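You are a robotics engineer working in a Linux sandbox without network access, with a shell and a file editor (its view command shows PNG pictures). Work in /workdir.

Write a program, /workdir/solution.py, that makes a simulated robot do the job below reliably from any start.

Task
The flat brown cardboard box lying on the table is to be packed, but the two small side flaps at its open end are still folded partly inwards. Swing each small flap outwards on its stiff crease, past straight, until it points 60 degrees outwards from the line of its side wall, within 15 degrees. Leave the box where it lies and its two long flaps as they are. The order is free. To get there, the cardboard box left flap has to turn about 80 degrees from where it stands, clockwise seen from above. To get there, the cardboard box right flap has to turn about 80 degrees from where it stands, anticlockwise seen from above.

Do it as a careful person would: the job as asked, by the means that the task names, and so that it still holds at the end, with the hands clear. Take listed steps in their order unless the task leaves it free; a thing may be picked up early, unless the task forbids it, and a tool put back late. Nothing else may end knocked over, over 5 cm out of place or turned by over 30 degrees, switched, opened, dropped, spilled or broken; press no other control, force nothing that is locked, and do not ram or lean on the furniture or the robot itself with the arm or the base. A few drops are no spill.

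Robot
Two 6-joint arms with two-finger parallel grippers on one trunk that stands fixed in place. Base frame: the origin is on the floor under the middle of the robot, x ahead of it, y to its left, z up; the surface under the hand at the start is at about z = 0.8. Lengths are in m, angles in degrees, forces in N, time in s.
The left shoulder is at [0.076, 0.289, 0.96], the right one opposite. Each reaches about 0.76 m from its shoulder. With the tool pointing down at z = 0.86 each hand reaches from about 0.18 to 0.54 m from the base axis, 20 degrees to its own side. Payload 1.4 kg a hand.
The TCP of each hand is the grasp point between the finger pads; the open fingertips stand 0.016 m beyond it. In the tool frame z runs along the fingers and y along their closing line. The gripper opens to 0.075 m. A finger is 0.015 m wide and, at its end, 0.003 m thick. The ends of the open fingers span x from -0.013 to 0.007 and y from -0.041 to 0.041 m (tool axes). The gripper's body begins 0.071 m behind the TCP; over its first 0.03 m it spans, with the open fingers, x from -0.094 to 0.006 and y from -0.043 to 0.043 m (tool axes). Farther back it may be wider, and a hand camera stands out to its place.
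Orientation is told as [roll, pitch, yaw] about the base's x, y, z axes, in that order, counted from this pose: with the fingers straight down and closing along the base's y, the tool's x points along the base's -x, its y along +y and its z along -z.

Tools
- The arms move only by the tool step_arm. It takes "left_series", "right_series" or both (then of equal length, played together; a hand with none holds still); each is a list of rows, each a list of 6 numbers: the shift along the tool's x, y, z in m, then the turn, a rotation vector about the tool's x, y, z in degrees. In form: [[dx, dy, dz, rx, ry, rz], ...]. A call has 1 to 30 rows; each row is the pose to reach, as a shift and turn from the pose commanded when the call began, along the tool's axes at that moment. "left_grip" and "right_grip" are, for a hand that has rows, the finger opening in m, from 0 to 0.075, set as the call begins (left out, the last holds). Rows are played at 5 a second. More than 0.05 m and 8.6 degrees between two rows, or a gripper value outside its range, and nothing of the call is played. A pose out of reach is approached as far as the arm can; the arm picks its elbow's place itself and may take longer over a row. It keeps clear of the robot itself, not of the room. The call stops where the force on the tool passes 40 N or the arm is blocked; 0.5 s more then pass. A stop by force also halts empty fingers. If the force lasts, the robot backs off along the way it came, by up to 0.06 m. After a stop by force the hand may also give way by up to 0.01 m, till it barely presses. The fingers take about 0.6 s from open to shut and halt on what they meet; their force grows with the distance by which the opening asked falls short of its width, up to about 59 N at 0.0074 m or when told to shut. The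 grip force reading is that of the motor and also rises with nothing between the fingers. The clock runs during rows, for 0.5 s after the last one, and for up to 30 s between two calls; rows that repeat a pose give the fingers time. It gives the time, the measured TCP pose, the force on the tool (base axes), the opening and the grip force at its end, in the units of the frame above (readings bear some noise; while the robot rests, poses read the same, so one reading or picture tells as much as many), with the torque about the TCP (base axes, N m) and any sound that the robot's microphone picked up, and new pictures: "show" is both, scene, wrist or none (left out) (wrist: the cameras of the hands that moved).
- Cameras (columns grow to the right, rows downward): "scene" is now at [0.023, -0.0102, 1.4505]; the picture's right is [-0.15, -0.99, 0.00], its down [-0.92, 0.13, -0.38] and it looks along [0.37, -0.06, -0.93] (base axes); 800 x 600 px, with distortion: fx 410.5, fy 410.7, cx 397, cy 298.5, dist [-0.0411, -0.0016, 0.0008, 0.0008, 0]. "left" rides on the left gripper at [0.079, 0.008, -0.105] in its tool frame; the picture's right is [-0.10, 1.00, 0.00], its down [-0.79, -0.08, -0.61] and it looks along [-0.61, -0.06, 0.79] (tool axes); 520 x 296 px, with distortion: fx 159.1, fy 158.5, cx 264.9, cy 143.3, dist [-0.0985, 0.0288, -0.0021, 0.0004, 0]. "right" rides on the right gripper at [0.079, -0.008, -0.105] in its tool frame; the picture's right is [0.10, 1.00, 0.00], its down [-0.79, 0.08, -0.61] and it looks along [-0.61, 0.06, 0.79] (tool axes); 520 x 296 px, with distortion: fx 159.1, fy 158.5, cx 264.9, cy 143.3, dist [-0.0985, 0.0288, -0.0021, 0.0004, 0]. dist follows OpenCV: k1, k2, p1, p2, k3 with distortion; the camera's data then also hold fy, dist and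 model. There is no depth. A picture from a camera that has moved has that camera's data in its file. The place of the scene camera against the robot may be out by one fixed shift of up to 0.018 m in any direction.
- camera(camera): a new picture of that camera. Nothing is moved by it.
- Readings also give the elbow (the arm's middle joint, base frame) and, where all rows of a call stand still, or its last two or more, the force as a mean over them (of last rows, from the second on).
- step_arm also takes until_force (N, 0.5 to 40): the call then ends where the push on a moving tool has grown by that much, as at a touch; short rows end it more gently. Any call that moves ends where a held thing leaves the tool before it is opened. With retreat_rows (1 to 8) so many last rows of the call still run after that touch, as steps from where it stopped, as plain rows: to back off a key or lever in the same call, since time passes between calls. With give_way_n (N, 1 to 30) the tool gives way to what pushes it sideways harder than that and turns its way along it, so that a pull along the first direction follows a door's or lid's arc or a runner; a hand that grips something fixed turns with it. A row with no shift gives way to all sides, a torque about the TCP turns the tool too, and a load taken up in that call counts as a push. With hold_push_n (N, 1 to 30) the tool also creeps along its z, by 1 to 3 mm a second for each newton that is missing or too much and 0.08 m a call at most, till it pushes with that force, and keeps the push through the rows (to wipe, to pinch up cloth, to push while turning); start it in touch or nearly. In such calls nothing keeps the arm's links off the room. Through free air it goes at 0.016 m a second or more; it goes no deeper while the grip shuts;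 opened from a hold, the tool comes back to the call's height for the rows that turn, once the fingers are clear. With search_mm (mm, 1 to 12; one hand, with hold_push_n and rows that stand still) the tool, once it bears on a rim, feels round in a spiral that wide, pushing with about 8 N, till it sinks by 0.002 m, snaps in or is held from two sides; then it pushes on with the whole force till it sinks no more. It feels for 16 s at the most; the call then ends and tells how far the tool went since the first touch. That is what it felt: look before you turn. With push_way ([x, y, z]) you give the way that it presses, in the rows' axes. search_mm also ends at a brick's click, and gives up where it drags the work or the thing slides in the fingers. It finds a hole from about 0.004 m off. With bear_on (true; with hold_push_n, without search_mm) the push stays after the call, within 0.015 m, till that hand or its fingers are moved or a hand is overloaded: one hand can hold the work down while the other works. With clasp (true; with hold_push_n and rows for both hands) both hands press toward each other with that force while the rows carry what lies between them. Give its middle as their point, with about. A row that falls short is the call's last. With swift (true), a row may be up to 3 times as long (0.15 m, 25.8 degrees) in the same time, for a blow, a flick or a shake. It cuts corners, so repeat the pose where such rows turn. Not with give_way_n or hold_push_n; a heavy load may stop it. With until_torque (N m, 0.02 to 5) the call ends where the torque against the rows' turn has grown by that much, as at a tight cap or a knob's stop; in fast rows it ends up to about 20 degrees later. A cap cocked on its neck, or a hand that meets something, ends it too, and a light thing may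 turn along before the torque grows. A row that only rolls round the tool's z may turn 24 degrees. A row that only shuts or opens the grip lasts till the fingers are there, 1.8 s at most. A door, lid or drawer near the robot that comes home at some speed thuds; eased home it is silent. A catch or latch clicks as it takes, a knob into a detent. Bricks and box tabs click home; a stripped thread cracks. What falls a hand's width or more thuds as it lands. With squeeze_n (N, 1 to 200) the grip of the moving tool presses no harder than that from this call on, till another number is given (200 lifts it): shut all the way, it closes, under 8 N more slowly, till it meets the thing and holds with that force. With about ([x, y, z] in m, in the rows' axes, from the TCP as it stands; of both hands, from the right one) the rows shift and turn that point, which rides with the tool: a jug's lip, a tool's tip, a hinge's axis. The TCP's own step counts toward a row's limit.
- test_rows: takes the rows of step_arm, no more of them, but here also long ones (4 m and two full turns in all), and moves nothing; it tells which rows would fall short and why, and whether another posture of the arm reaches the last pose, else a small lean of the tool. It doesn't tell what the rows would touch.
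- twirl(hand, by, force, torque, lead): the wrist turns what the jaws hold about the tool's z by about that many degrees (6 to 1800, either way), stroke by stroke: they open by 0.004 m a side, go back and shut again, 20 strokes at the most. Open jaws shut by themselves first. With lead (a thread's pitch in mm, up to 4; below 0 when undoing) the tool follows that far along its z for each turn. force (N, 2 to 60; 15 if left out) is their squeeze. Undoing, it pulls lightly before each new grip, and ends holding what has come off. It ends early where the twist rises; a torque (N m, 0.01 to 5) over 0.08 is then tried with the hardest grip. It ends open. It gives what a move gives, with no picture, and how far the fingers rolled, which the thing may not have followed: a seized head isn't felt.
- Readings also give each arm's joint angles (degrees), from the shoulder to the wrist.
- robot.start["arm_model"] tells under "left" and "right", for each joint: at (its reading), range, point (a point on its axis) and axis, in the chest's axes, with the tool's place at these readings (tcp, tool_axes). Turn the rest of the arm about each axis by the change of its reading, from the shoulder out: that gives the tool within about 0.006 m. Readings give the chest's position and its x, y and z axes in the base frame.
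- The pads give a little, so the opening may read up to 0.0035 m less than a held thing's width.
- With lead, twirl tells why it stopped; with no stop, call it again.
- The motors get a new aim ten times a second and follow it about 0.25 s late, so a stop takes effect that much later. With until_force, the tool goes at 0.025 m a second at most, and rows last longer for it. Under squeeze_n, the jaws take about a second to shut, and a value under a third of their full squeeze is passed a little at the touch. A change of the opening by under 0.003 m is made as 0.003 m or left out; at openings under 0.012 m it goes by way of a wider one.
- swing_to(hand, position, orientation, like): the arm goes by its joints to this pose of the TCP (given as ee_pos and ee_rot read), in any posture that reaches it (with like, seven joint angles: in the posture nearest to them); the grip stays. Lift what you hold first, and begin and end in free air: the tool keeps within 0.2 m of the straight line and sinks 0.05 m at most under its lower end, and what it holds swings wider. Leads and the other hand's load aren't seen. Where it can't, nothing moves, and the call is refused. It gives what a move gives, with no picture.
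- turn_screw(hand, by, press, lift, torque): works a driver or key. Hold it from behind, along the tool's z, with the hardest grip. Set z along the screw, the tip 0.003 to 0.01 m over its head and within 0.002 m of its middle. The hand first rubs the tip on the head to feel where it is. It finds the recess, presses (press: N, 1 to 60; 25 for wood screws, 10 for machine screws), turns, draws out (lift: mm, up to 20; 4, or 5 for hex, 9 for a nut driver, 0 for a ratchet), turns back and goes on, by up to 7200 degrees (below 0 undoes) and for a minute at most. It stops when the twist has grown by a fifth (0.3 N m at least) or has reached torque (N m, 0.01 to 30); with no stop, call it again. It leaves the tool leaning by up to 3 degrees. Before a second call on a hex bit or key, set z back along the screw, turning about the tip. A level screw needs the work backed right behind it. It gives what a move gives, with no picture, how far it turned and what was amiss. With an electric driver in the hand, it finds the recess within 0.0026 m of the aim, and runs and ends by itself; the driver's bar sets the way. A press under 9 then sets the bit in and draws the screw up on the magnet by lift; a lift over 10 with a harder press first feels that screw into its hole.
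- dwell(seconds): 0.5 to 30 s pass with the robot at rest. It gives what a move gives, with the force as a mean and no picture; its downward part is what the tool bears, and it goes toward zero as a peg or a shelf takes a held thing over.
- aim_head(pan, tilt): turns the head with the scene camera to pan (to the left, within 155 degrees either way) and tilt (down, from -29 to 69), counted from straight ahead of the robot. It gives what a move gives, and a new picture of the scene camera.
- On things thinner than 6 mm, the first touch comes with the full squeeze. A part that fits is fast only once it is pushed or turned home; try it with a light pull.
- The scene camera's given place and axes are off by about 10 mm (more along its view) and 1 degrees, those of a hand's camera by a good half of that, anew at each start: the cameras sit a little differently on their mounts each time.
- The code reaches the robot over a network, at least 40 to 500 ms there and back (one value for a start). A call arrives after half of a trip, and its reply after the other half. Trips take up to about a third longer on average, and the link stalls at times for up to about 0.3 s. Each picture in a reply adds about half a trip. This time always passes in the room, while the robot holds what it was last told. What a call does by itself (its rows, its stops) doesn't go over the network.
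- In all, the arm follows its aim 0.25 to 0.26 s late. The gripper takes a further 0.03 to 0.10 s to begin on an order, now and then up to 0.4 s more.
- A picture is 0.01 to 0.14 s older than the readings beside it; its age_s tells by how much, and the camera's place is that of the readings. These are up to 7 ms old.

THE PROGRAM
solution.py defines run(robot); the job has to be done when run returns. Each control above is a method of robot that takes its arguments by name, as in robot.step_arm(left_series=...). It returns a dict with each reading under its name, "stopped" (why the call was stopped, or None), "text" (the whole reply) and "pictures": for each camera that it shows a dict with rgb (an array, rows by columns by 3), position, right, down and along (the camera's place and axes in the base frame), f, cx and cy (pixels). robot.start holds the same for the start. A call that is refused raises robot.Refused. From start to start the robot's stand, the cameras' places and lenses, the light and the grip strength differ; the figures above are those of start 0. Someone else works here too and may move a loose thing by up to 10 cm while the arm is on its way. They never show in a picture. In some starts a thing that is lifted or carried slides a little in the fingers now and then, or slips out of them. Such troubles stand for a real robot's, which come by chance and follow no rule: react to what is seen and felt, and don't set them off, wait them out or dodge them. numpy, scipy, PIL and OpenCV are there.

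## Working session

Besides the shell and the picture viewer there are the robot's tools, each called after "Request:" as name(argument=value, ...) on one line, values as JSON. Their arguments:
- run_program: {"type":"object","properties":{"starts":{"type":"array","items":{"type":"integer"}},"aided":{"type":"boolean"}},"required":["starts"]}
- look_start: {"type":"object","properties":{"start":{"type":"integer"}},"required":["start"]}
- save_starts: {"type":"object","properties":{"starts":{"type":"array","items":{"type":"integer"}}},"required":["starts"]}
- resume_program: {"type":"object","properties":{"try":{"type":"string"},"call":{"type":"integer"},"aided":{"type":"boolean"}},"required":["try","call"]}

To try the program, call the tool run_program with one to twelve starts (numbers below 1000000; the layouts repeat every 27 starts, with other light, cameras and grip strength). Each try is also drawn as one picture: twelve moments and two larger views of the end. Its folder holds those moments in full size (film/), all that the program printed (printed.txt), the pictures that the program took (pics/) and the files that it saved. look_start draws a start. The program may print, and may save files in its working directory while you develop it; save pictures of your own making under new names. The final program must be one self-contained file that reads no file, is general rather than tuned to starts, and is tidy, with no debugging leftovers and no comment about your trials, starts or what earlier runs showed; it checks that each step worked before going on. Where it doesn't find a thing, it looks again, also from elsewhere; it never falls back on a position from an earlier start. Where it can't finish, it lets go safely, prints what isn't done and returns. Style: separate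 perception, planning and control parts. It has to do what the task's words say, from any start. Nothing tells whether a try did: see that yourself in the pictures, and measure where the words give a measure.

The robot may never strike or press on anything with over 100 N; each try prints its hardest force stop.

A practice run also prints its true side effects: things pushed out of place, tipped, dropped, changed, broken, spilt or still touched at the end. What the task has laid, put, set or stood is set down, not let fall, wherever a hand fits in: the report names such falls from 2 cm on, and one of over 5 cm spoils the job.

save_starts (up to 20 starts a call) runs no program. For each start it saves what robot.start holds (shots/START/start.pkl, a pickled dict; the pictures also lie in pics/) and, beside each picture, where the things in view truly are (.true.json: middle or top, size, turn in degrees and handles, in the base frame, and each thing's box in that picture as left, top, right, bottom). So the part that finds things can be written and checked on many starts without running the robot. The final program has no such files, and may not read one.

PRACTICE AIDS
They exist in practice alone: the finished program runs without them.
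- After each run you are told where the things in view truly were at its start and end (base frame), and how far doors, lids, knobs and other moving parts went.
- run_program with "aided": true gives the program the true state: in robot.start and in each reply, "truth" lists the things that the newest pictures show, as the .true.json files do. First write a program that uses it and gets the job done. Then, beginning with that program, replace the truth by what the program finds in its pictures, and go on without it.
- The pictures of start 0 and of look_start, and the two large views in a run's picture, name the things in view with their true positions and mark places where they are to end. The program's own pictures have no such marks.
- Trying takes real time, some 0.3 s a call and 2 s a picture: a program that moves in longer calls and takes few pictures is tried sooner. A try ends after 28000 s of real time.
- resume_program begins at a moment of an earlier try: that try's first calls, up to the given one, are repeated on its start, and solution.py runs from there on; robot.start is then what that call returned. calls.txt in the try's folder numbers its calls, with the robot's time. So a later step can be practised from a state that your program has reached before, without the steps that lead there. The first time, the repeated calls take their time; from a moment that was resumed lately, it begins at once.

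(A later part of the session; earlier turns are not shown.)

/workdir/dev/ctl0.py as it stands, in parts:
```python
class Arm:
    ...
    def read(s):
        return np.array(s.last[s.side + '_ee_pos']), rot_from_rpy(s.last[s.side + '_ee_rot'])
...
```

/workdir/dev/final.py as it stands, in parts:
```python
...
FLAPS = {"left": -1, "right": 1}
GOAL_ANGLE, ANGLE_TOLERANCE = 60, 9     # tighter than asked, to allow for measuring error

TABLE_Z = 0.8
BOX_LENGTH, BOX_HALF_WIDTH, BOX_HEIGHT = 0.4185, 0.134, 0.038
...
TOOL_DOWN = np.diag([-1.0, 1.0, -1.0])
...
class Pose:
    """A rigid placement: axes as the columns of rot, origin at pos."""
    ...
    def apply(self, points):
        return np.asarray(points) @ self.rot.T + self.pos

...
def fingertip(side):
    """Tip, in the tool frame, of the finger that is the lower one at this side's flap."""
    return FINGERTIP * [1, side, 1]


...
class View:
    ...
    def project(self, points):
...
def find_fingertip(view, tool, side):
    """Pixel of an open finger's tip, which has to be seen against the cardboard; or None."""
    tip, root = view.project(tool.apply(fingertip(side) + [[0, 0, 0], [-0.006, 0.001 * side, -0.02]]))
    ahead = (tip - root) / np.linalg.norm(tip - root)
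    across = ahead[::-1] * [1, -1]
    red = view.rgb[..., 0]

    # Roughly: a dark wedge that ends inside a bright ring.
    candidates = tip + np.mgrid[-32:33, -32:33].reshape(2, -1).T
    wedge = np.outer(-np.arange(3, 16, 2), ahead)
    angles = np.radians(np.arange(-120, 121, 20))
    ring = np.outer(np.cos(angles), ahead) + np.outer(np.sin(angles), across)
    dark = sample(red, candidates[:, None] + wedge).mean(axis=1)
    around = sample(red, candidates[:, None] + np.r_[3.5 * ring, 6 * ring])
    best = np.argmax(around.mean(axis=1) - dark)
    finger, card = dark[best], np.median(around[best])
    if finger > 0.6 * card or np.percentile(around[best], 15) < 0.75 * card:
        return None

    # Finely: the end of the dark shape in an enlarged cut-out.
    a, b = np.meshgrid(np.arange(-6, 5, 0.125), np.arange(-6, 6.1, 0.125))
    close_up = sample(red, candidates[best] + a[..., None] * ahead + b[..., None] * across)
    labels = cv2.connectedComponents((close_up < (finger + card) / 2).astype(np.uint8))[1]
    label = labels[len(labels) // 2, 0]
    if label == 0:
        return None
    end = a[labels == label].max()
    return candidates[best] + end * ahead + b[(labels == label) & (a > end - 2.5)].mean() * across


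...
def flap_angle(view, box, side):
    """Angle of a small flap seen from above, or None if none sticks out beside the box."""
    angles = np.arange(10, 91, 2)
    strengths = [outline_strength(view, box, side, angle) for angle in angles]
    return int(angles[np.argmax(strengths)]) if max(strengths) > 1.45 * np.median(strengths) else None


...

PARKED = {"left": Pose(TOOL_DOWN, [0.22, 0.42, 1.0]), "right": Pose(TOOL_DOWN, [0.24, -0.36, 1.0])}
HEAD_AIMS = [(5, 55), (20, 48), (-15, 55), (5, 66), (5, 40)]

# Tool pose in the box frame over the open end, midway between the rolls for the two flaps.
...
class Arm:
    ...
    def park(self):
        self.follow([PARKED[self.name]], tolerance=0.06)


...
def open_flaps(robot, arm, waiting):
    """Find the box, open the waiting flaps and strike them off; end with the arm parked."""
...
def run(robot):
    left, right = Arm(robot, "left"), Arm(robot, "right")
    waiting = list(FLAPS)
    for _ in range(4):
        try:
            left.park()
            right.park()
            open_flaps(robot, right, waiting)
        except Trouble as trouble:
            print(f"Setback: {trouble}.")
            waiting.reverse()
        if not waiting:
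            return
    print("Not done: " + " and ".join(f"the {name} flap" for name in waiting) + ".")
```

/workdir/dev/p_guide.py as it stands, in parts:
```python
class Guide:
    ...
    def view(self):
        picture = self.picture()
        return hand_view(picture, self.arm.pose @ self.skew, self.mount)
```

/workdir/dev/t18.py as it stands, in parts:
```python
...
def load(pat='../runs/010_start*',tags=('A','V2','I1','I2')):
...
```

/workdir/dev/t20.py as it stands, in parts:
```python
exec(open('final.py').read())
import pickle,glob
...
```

Request:
run_program(starts=[14,15,16], aided=true)

```text
start 14: the program ran to its end; ended at 280 s after 224 calls; force stops 0; side effects: none; picture: runs/013_start14/film.png
truly, at the start (base frame, m): cardboard box left flap middle [0.357, 0.102, 0.819], turned to -20.0 degrees (shut -90.0, open 60.0); cardboard box back flap middle [0.445, 0.007, 0.837], turned to 4.0 degrees (shut -90.0, open 60.0); cardboard box front flap middle [0.445, 0.007, 0.802], turned to -0.9 degrees (shut -90.0, open 60.0); tumbler middle [0.506, -0.244, 0.846], turned -135.0 degrees; cardboard box middle [0.602, 0.164, 0.819], turned -45.0 degrees; cereal bowl middle [0.643, -0.177, 0.834], turned -135.0 degrees; kitchen timer dial middle [0.594, -0.339, 0.848], turned to 0.0 degrees (shut 0.0, open 355.0); kitchen timer middle [0.594, -0.339, 0.817], turned -135.0 degrees
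truly, at the end (base frame, m): cardboard box left flap middle [0.353, 0.112, 0.819], turned to 60.0 degrees (shut -90.0, open 60.0); tumbler middle [0.506, -0.244, 0.846], turned -135.0 degrees; kitchen timer dial middle [0.594, -0.339, 0.848], turned to 0.0 degrees (shut 0.0, open 355.0); kitchen timer middle [0.594, -0.339, 0.817], turned -135.0 degrees
truly, parts that move: cardboard box left flap turns from -90 (shut) to 60 (open) degrees: -20 at the start, -20 to 60 on the way, 60 at the end; cardboard box back flap turns from -90 (shut) to 60 (open) degrees: 4 at the start, 3.8 to 4 on the way, 3.8 at the end; cardboard box front flap turns from -90 (shut) to 60 (open) degrees: -0.9 at the start, -0.9 to -0.7 on the way, -0.7 at the end; kitchen timer dial turns from 0 (shut) to 355 (open) degrees: 0 at the start, 0 to 0 on the way, 0 at the end; cardboard box right flap turns from -90 (shut) to 60 (open) degrees: -20 at the start, -20 to 60 on the way, 60 at the end; cutlery drawer slides from 0 (shut) to 330 (open) mm: 0 at the start, 0 to 0 on the way, 0 at the end
shifted by [-0.085  0.006  0.   ]
Setback: the box has moved.
sweep 1 0.013 t 32.9
Setback: injected.
sweep -1 0.026 t 91.2
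measured -1 None
sweep -1 0.01 t 153.4
measured -1 58
The left flap points 58 degrees outwards.
sweep 1 0.013 t 218.1
measured 1 60
The right flap points 60 degrees outwards.

start 15: the program ran to its end; ended at 337 s after 238 calls; force stops 0; side effects: none; picture: runs/013_start15/film.png
truly, at the start (base frame, m): cardboard box left flap middle [0.393, 0.137, 0.819], turned to -20.0 degrees (shut -90.0, open 60.0); cardboard box back flap middle [0.481, 0.042, 0.837], turned to 4.0 degrees (shut -90.0, open 60.0); cardboard box front flap middle [0.481, 0.042, 0.802], turned to -0.9 degrees (shut -90.0, open 60.0); tumbler middle [0.541, -0.209, 0.846], turned -135.0 degrees; cereal bowl middle [0.679, -0.141, 0.834], turned -135.0 degrees; kitchen timer dial middle [0.629, -0.304, 0.848], turned to 0.0 degrees (shut 0.0, open 355.0); cardboard box middle [0.637, 0.199, 0.819], turned -45.0 degrees; kitchen timer middle [0.629, -0.304, 0.817], turned -135.0 degrees
truly, at the end (base frame, m): cardboard box left flap middle [0.388, 0.152, 0.819], turned to 60.0 degrees (shut -90.0, open 60.0); tumbler middle [0.541, -0.209, 0.846], turned -135.0 degrees; kitchen timer dial middle [0.629, -0.304, 0.848], turned to 0.0 degrees (shut 0.0, open 355.0); kitchen timer middle [0.629, -0.304, 0.817], turned -135.0 degrees
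truly, parts that move: cardboard box left flap turns from -90 (shut) to 60 (open) degrees: -20 at the start, -20 to 60 on the way, 60 at the end; cardboard box back flap turns from -90 (shut) to 60 (open) degrees: 4 at the start, 3.5 to 4 on the way, 3.5 at the end; cardboard box front flap turns from -90 (shut) to 60 (open) degrees: -0.9 at the start, -0.9 to 1.7 on the way, 1.7 at the end; kitchen timer dial turns from 0 (shut) to 355 (open) degrees: 0 at the start, 0 to 0 on the way, 0 at the end; cardboard box right flap turns from -90 (shut) to 60 (open) degrees: -20 at the start, -20 to 60 on the way, 60 at the end; cutlery drawer slides from 0 (shut) to 330 (open) mm: 0 at the start, 0 to 0 on the way, 0 at the end
shifted by [ 0.025 -0.081  0.   ]
Setback: the box has moved.
sweep 1 0.013 t 37.1
Setback: injected.
sweep -1 0.026 t 104.4
measured -1 None
sweep -1 0.01 t 174.9
measured -1 60
The left flap points 60 degrees outwards.
sweep 1 0.013 t 262.3
measured 1 60
The right flap points 60 degrees outwards.

start 16: the program ran to its end; ended at 307 s after 244 calls; force stops 0; side effects: none; picture: runs/013_start16/film.png
truly, at the start (base frame, m): cardboard box left flap middle [0.357, 0.102, 0.819], turned to -20.0 degrees (shut -90.0, open 60.0); cardboard box back flap middle [0.445, 0.007, 0.837], turned to 4.0 degrees (shut -90.0, open 60.0); cardboard box front flap middle [0.445, 0.007, 0.802], turned to -0.9 degrees (shut -90.0, open 60.0); tumbler middle [0.506, -0.244, 0.846], turned -135.0 degrees; cardboard box middle [0.602, 0.164, 0.819], turned -45.0 degrees; cereal bowl middle [0.643, -0.177, 0.834], turned -135.0 degrees; kitchen timer dial middle [0.594, -0.339, 0.848], turned to 0.0 degrees (shut 0.0, open 355.0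); kitchen timer middle [0.594, -0.339, 0.817], turned -135.0 degrees
truly, at the end (base frame, m): cardboard box left flap middle [0.353, 0.116, 0.819], turned to 60.0 degrees (shut -90.0, open 60.0); cardboard box right flap middle [0.549, -0.083, 0.819], turned to 60.0 degrees (shut -90.0, open 60.0); tumbler middle [0.506, -0.244, 0.846], turned -135.0 degrees; kitchen timer dial middle [0.594, -0.339, 0.848], turned to 0.0 degrees (shut 0.0, open 355.0); kitchen timer middle [0.594, -0.339, 0.817], turned -135.0 degrees
truly, parts that move: cardboard box left flap turns from -90 (shut) to 60 (open) degrees: -20 at the start, -20.5 to 60 on the way, 60 at the end; cardboard box back flap turns from -90 (shut) to 60 (open) degrees: 4 at the start, 3.6 to 4 on the way, 3.6 at the end; cardboard box front flap turns from -90 (shut) to 60 (open) degrees: -0.9 at the start, -0.9 to -0.5 on the way, -0.5 at the end; kitchen timer dial turns from 0 (shut) to 355 (open) degrees: 0 at the start, 0 to 0 on the way, 0 at the end; cardboard box right flap turns from -90 (shut) to 60 (open) degrees: -20 at the start, -20 to 60 on the way, 60 at the end; cutlery drawer slides from 0 (shut) to 330 (open) mm: 0 at the start, 0 to 0 on the way, 0 at the end
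shifted by [ 0.001 -0.085  0.   ]
Setback: the box has moved.
sweep 1 0.013 t 35.0
Setback: injected.
sweep -1 0.026 t 94.3
measured -1 None
sweep -1 0.01 t 159.7
measured -1 58
The left flap points 58 degrees outwards.
sweep 1 0.013 t 239.8
measured 1 60
The right flap points 60 degrees outwards.
```

```bash
cd /workdir/dev; cp final.py final_v12.py; python - <<'EOF'
s=open('final.py').read()
def rep(a,b):
    global s
    assert s.count(a)==1,a
    s=s.replace(a,b)
rep("""    tip, root = view.project(tool.apply(fingertip(side) + [[0, 0, 0], [-0.006, 0.001 * side, -0.02]]))
""","""    finger_line = fingertip(side) + [[0, 0, 0], [-0.006, 0.001 * side, -0.02]]
    tip, root = view.project(tool.apply(finger_line))
""")
rep("""    return int(angles[np.argmax(strengths)]) if max(strengths) > 1.45 * np.median(strengths) else None
""","""    if max(strengths) <= 1.45 * np.median(strengths):
        return None
    return int(angles[np.argmax(strengths)])
""")
rep('''PARKED = {"left": Pose(TOOL_DOWN, [0.22, 0.42, 1.0]), "right": Pose(TOOL_DOWN, [0.24, -0.36, 1.0])}
''','''PARKED = {"left": Pose(TOOL_DOWN, [0.22, 0.42, 1.0]),
          "right": Pose(TOOL_DOWN, [0.24, -0.36, 1.0])}
''')
rep('''    for _ in range(4):
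        try:
            left.park()
            right.park()
            open_flaps(robot, right, waiting)
        except Trouble as trouble:
            print(f"Setback: {trouble}.")
            waiting.reverse()
        if not waiting:
            return
    print("Not done: " + " and ".join(f"the {name} flap" for name in waiting) + ".")
''','''    for _ in range(ROUNDS):
        try:
            left.park()
            right.park()
            if waiting:
                open_flaps(robot, right, waiting)
            return
        except Trouble as trouble:
            print(f"Setback: {trouble}.")
            waiting.reverse()           # so that one stubborn flap doesn't hold up the other
    undone = [f"opening the {name} flap" for name in waiting] or ["parking the arms"]
    print(f"Not done: {' and '.join(undone)}.")
''')
rep('''GOAL_ANGLE, ANGLE_TOLERANCE = 60, 9     # tighter than asked, to allow for measuring error
''','''GOAL_ANGLE, ANGLE_TOLERANCE = 60, 9     # tighter than asked, to allow for measuring error
ROUNDS = 5                              # fresh beginnings before the job is given up
''')
open('final.py','w').write(s)
EOF
awk 'length>100{print FILENAME": "FNR": "length}' final.py; python -m pyflakes final.py 2>&1 | head; cp final.py ../solution.py; python -c "exec(open('../solution.py').read())"
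```

```text
python3.13: No module named pyflakes
```

Request:
run_program(starts=[100,101,102,103,104,105])

```text
start 100: the program ran to its end; ended at 160 s after 118 calls; force stops 0; side effects: none; picture: runs/014_start100/film.png
truly, at the start (base frame, m): cardboard box left flap middle [0.357, 0.102, 0.819], turned to -20.0 degrees (shut -90.0, open 60.0); cardboard box back flap middle [0.445, 0.007, 0.837], turned to 4.0 degrees (shut -90.0, open 60.0); cardboard box front flap middle [0.445, 0.007, 0.802], turned to -0.9 degrees (shut -90.0, open 60.0); tumbler middle [0.506, -0.244, 0.846], turned -135.0 degrees; cardboard box middle [0.602, 0.164, 0.819], turned -45.0 degrees; cereal bowl middle [0.643, -0.177, 0.834], turned -135.0 degrees; kitchen timer dial middle [0.594, -0.339, 0.848], turned to 0.0 degrees (shut 0.0, open 355.0); kitchen timer middle [0.594, -0.339, 0.817], turned -135.0 degrees
truly, at the end (base frame, m): cardboard box left flap middle [0.353, 0.114, 0.819], turned to 60.0 degrees (shut -90.0, open 60.0); tumbler middle [0.506, -0.244, 0.846], turned -135.0 degrees; kitchen timer dial middle [0.594, -0.339, 0.848], turned to 0.0 degrees (shut 0.0, open 355.0); kitchen timer middle [0.594, -0.339, 0.817], turned -135.0 degrees
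truly, parts that move: cardboard box left flap turns from -90 (shut) to 60 (open) degrees: -20 at the start, -20 to 60 on the way, 60 at the end; cardboard box back flap turns from -90 (shut) to 60 (open) degrees: 4 at the start, 3.7 to 4 on the way, 3.7 at the end; cardboard box front flap turns from -90 (shut) to 60 (open) degrees: -0.9 at the start, -0.9 to -0.6 on the way, -0.6 at the end; kitchen timer dial turns from 0 (shut) to 355 (open) degrees: 0 at the start, 0 to 0 on the way, 0 at the end; cardboard box right flap turns from -90 (shut) to 60 (open) degrees: -20 at the start, -20 to 60 on the way, 60 at the end
The left flap points 58 degrees outwards.
The right flap points 56 degrees outwards.

start 101: the program ran to its end; ended at 186 s after 125 calls; force stops 0; side effects: none; picture: runs/014_start101/film.png
truly, at the start (base frame, m): cardboard box left flap middle [0.357, 0.102, 0.819], turned to -20.0 degrees (shut -90.0, open 60.0); cardboard box back flap middle [0.445, 0.007, 0.837], turned to 4.0 degrees (shut -90.0, open 60.0); cardboard box front flap middle [0.445, 0.007, 0.802], turned to -0.9 degrees (shut -90.0, open 60.0); tumbler middle [0.506, -0.244, 0.846], turned -135.0 degrees; cardboard box middle [0.602, 0.164, 0.819], turned -45.0 degrees; cereal bowl middle [0.644, -0.177, 0.834], turned -135.0 degrees; kitchen timer dial middle [0.594, -0.339, 0.848], turned to 0.0 degrees (shut 0.0, open 355.0); kitchen timer middle [0.594, -0.339, 0.817], turned -135.0 degrees
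truly, at the end (base frame, m): cardboard box left flap middle [0.353, 0.116, 0.819], turned to 60.0 degrees (shut -90.0, open 60.0); tumbler middle [0.506, -0.244, 0.846], turned -135.0 degrees; kitchen timer dial middle [0.594, -0.339, 0.848], turned to 0.0 degrees (shut 0.0, open 355.0); kitchen timer middle [0.594, -0.339, 0.817], turned -135.0 degrees
truly, parts that move: cardboard box left flap turns from -90 (shut) to 60 (open) degrees: -20 at the start, -20 to 60 on the way, 60 at the end; cardboard box back flap turns from -90 (shut) to 60 (open) degrees: 4 at the start, 3.5 to 4 on the way, 3.5 at the end; cardboard box front flap turns from -90 (shut) to 60 (open) degrees: -0.9 at the start, -0.9 to -0.5 on the way, -0.5 at the end; kitchen timer dial turns from 0 (shut) to 355 (open) degrees: 0 at the start, 0 to 0 on the way, 0 at the end; cardboard box right flap turns from -90 (shut) to 60 (open) degrees: -20 at the start, -20 to 60 on the way, 60 at the end
The left flap points 58 degrees outwards.
The right flap points 60 degrees outwards.

start 102: the program ran to its end; ended at 210 s after 126 calls; force stops 0; side effects: none; picture: runs/014_start102/film.png
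truly, at the start (base frame, m): cardboard box left flap middle [0.357, 0.102, 0.819], turned to -20.0 degrees (shut -90.0, open 60.0); tumbler middle [0.506, -0.244, 0.846], turned -135.0 degrees; cardboard box back flap middle [0.445, 0.007, 0.837], turned to 4.0 degrees (shut -90.0, open 60.0); cardboard box front flap middle [0.445, 0.007, 0.802], turned to -0.9 degrees (shut -90.0, open 60.0); cardboard box middle [0.602, 0.164, 0.819], turned -45.0 degrees; kitchen timer dial middle [0.594, -0.339, 0.848], turned to 0.0 degrees (shut 0.0, open 355.0); cereal bowl middle [0.643, -0.177, 0.834], turned -135.0 degrees; kitchen timer middle [0.594, -0.339, 0.817], turned -135.0 degrees; lid middle [0.764, -0.339, 0.859], turned -45.0 degrees
truly, at the end (base frame, m): cardboard box left flap middle [0.353, 0.111, 0.819], turned to 60.0 degrees (shut -90.0, open 60.0); tumbler middle [0.506, -0.244, 0.846], turned -135.0 degrees; kitchen timer dial middle [0.594, -0.339, 0.848], turned to 0.0 degrees (shut 0.0, open 355.0); kitchen timer middle [0.594, -0.339, 0.817], turned -135.0 degrees; cardboard box back flap middle [0.446, 0.007, 0.837], turned to 3.6 degrees (shut -90.0, open 60.0)
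truly, parts that move: cardboard box left flap turns from -90 (shut) to 60 (open) degrees: -20 at the start, -20 to 60 on the way, 60 at the end; cardboard box back flap turns from -90 (shut) to 60 (open) degrees: 4 at the start, 3.6 to 4 on the way, 3.6 at the end; cardboard box front flap turns from -90 (shut) to 60 (open) degrees: -0.9 at the start, -0.9 to -0.5 on the way, -0.5 at the end; kitchen timer dial turns from 0 (shut) to 355 (open) degrees: 0 at the start, 0 to 0 on the way, 0 at the end; cardboard box right flap turns from -90 (shut) to 60 (open) degrees: -20 at the start, -20 to 60 on the way, 60 at the end
The left flap points 58 degrees outwards.
The right flap points 60 degrees outwards.

start 103: the program ran to its end; ended at 164 s after 116 calls; force stops 0; side effects: none; picture: runs/014_start103/film.png
truly, at the start (base frame, m): cardboard box left flap middle [0.357, 0.102, 0.819], turned to -20.0 degrees (shut -90.0, open 60.0); cardboard box back flap middle [0.445, 0.007, 0.837], turned to 4.0 degrees (shut -90.0, open 60.0); cardboard box front flap middle [0.445, 0.007, 0.802], turned to -0.9 degrees (shut -90.0, open 60.0); tumbler middle [0.506, -0.244, 0.846], turned -135.0 degrees; cardboard box middle [0.602, 0.164, 0.819], turned -45.0 degrees; cereal bowl middle [0.644, -0.177, 0.834], turned -135.0 degrees; kitchen timer dial middle [0.594, -0.339, 0.848], turned to 0.0 degrees (shut 0.0, open 355.0); kitchen timer middle [0.594, -0.339, 0.817], turned -135.0 degrees
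truly, at the end (base frame, m): cardboard box left flap middle [0.353, 0.113, 0.819], turned to 60.0 degrees (shut -90.0, open 60.0); cardboard box right flap middle [0.55, -0.085, 0.819], turned to 60.0 degrees (shut -90.0, open 60.0); tumbler middle [0.506, -0.244, 0.846], turned -135.0 degrees; kitchen timer dial middle [0.594, -0.339, 0.848], turned to 0.0 degrees (shut 0.0, open 355.0); kitchen timer middle [0.594, -0.339, 0.817], turned -135.0 degrees
truly, parts that move: cardboard box left flap turns from -90 (shut) to 60 (open) degrees: -20 at the start, -20 to 60 on the way, 60 at the end; cardboard box back flap turns from -90 (shut) to 60 (open) degrees: 4 at the start, 3.6 to 4 on the way, 3.6 at the end; cardboard box front flap turns from -90 (shut) to 60 (open) degrees: -0.9 at the start, -0.9 to -0.6 on the way, -0.6 at the end; kitchen timer dial turns from 0 (shut) to 355 (open) degrees: 0 at the start, 0 to 0 on the way, 0 at the end; cardboard box right flap turns from -90 (shut) to 60 (open) degrees: -20 at the start, -20 to 60 on the way, 60 at the end
The left flap points 58 degrees outwards.
The right flap points 60 degrees outwards.

start 104: the program ran to its end; ended at 154 s after 125 calls; force stops 0; side effects: none; picture: runs/014_start104/film.png
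truly, at the start (base frame, m): cardboard box left flap middle [0.357, 0.102, 0.819], turned to -20.0 degrees (shut -90.0, open 60.0); cardboard box back flap middle [0.445, 0.007, 0.837], turned to 4.0 degrees (shut -90.0, open 60.0); cardboard box front flap middle [0.445, 0.007, 0.802], turned to -0.9 degrees (shut -90.0, open 60.0); cardboard box middle [0.602, 0.164, 0.819], turned -45.0 degrees; tumbler middle [0.506, -0.244, 0.846], turned -135.0 degrees; cereal bowl middle [0.644, -0.177, 0.834], turned -135.0 degrees
truly, at the end (base frame, m): cardboard box left flap middle [0.353, 0.114, 0.819], turned to 60.0 degrees (shut -90.0, open 60.0); tumbler middle [0.506, -0.244, 0.846], turned -135.0 degrees; kitchen timer dial middle [0.594, -0.339, 0.848], turned to 0.0 degrees (shut 0.0, open 355.0); kitchen timer middle [0.594, -0.339, 0.817], turned -135.0 degrees
truly, parts that move: cardboard box left flap turns from -90 (shut) to 60 (open) degrees: -20 at the start, -20 to 60 on the way, 60 at the end; cardboard box back flap turns from -90 (shut) to 60 (open) degrees: 4 at the start, 3.7 to 4 on the way, 3.7 at the end; cardboard box front flap turns from -90 (shut) to 60 (open) degrees: -0.9 at the start, -0.9 to -0.6 on the way, -0.6 at the end; kitchen timer dial turns from 0 (shut) to 355 (open) degrees: 0 at the start, 0 to 0 on the way, 0 at the end; cardboard box right flap turns from -90 (shut) to 60 (open) degrees: -20 at the start, -20 to 60 on the way, 60 at the end; cutlery drawer slides from 0 (shut) to 330 (open) mm: 0 at the start, 0 to 0 on the way, 0 at the end
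The left flap points 58 degrees outwards.
The right flap points 60 degrees outwards.

start 105: the program ran to its end; ended at 167 s after 125 calls; force stops 0; side effects: none; picture: runs/014_start105/film.png
truly, at the start (base frame, m): cardboard box left flap middle [0.357, 0.102, 0.819], turned to -20.0 degrees (shut -90.0, open 60.0); tumbler middle [0.506, -0.244, 0.846], turned -135.0 degrees; cardboard box back flap middle [0.445, 0.007, 0.837], turned to 4.0 degrees (shut -90.0, open 60.0); cardboard box front flap middle [0.445, 0.007, 0.802], turned to -0.9 degrees (shut -90.0, open 60.0); kitchen timer dial middle [0.594, -0.339, 0.848], turned to 0.0 degrees (shut 0.0, open 355.0); cereal bowl middle [0.643, -0.177, 0.834], turned -135.0 degrees; kitchen timer middle [0.594, -0.339, 0.817], turned -135.0 degrees; cardboard box middle [0.602, 0.164, 0.819], turned -45.0 degrees
truly, at the end (base frame, m): cardboard box left flap middle [0.354, 0.113, 0.819], turned to 60.0 degrees (shut -90.0, open 60.0); cardboard box right flap middle [0.551, -0.084, 0.819], turned to 60.0 degrees (shut -90.0, open 60.0); tumbler middle [0.506, -0.244, 0.846], turned -135.0 degrees; kitchen timer dial middle [0.594, -0.339, 0.848], turned to 0.0 degrees (shut 0.0, open 355.0); kitchen timer middle [0.594, -0.339, 0.817], turned -135.0 degrees; cardboard box back flap middle [0.446, 0.008, 0.837], turned to 3.6 degrees (shut -90.0, open 60.0)
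truly, parts that move: cardboard box left flap turns from -90 (shut) to 60 (open) degrees: -20 at the start, -20 to 60 on the way, 60 at the end; cardboard box back flap turns from -90 (shut) to 60 (open) degrees: 4 at the start, 3.6 to 4 on the way, 3.6 at the end; cardboard box front flap turns from -90 (shut) to 60 (open) degrees: -0.9 at the start, -0.9 to -0.5 on the way, -0.5 at the end; kitchen timer dial turns from 0 (shut) to 355 (open) degrees: 0 at the start, 0 to 0 on the way, 0 at the end; cardboard box right flap turns from -90 (shut) to 60 (open) degrees: -20 at the start, -20 to 60 on the way, 60 at the end; cutlery drawer slides from 0 (shut) to 330 (open) mm: 0 at the start, 0 to 0 on the way, 0 at the end
The left flap points 58 degrees outwards.
The right flap points 60 degrees outwards.
```

```bash
cd /workdir; python - <<'EOF'
import json,glob
m={}
for s in range(30):
    for f in sorted(glob.glob(f'shots/{s}/**/*scene*.true.json',recursive=True)):
        t=json.load(open(f)); t=t if isinstance(t,list) else t.get('things',t)
        x=[o for o in t if 'left flap' in json.dumps(o)[:80]] if isinstance(t,list) else None
        if x: m.setdefault(round(x[0]['middle'][0],2),[]).append(s); break
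    else: m.setdefault('?',[]).append(s)
print(m)
EOF
```

```text
Traceback (most recent call last):
  File "<stdin>", line 7, in <module>
KeyError: 'middle'
```

View /workdir/runs/014_start102/film.png

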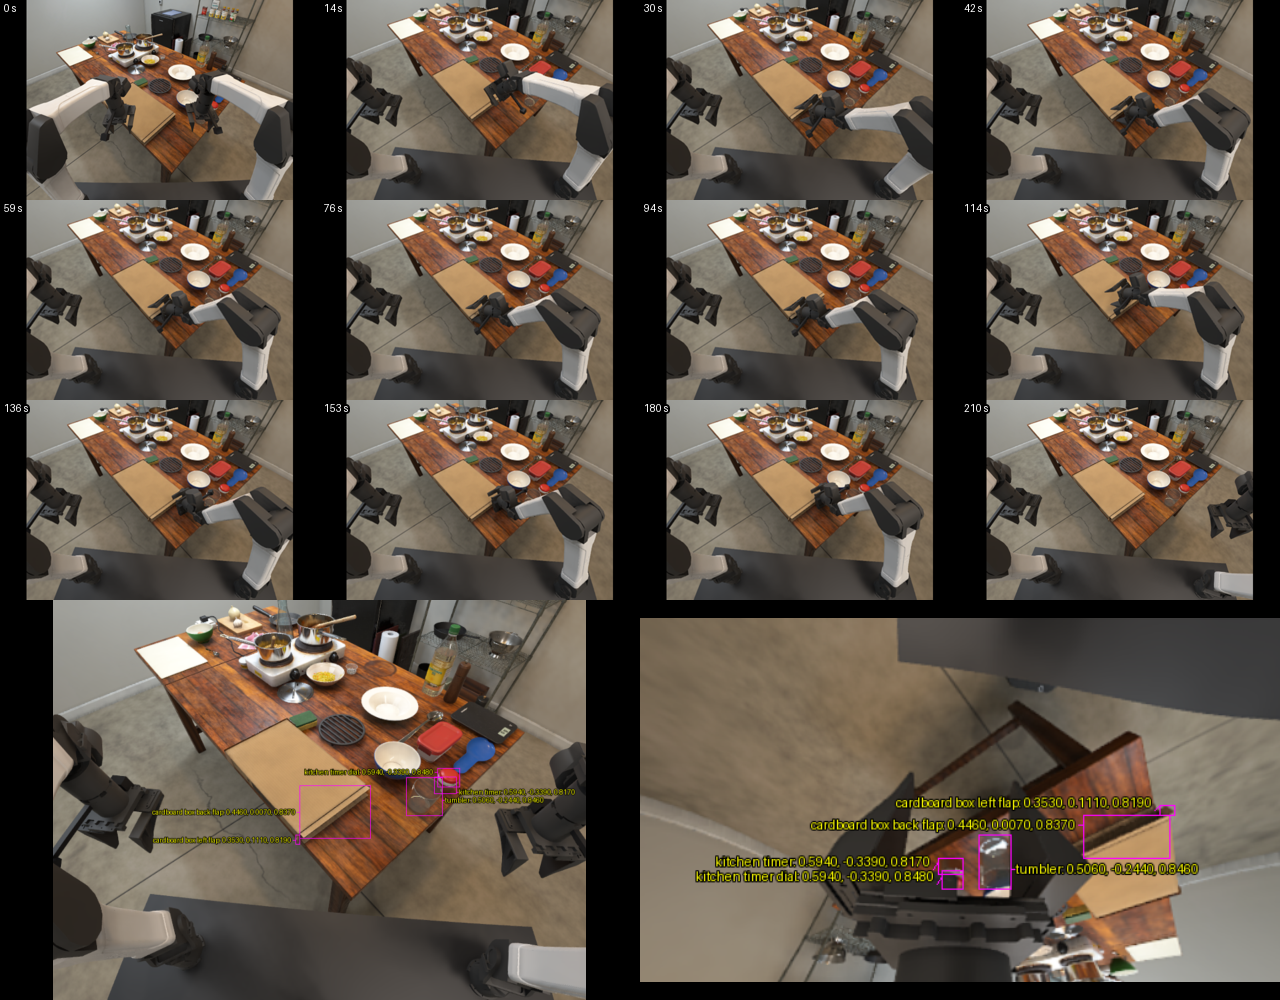

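```bash
cd /workdir; f=$(ls shots/0/pics/*scene*.true.json | head -1); head -c 500 $f; echo; python - <<'EOF'
import json,glob,re
m={}
for s in range(30):
    got=None
    for f in sorted(glob.glob(f'shots/{s}/**/*.true.json',recursive=True)):
        t=json.dumps(json.load(open(f)))
        k=re.search(r'(left flap)".*?\[(-?[\d.]+),',t)
        if k: got=round(float(k.group(2)),2); break
    m.setdefault(got,[]).append(s)
print(m)
EOF
```

```text
{"time_s": 0.0, "things": [{"name": "cardboard box left flap", "centre": [0.322, 0.066, 0.819], "handles": [[0.321, 0.064, 0.819]], "moves": "turns", "axis": [0.0, 0.0, -1.0], "pivot": [0.326, 0.074, 0.819], "now": -20.0, "shut_open": [-90.0, 60.0], "box": [313, 271, 325, 280]}, {"name": "cardboard box back flap", "centre": [0.41, -0.028, 0.837], "handles": [[0.409, -0.03, 0.837]], "moves": "turns", "axis": [-0.71, 0.71, 0.0], "pivot": [0.416, -0.023, 0.836], "now": 4.0, "shut_open": [-90.0, 60.
{0.32: [0, 3, 6, 9, 12, 27], 0.39: [1, 4, 7, 10, 13, 15, 17, 28], 0.36: [2, 5, 8, 11, 14, 16, 18, 19, 20, 21, 22, 23, 24, 25, 26, 29]}
```

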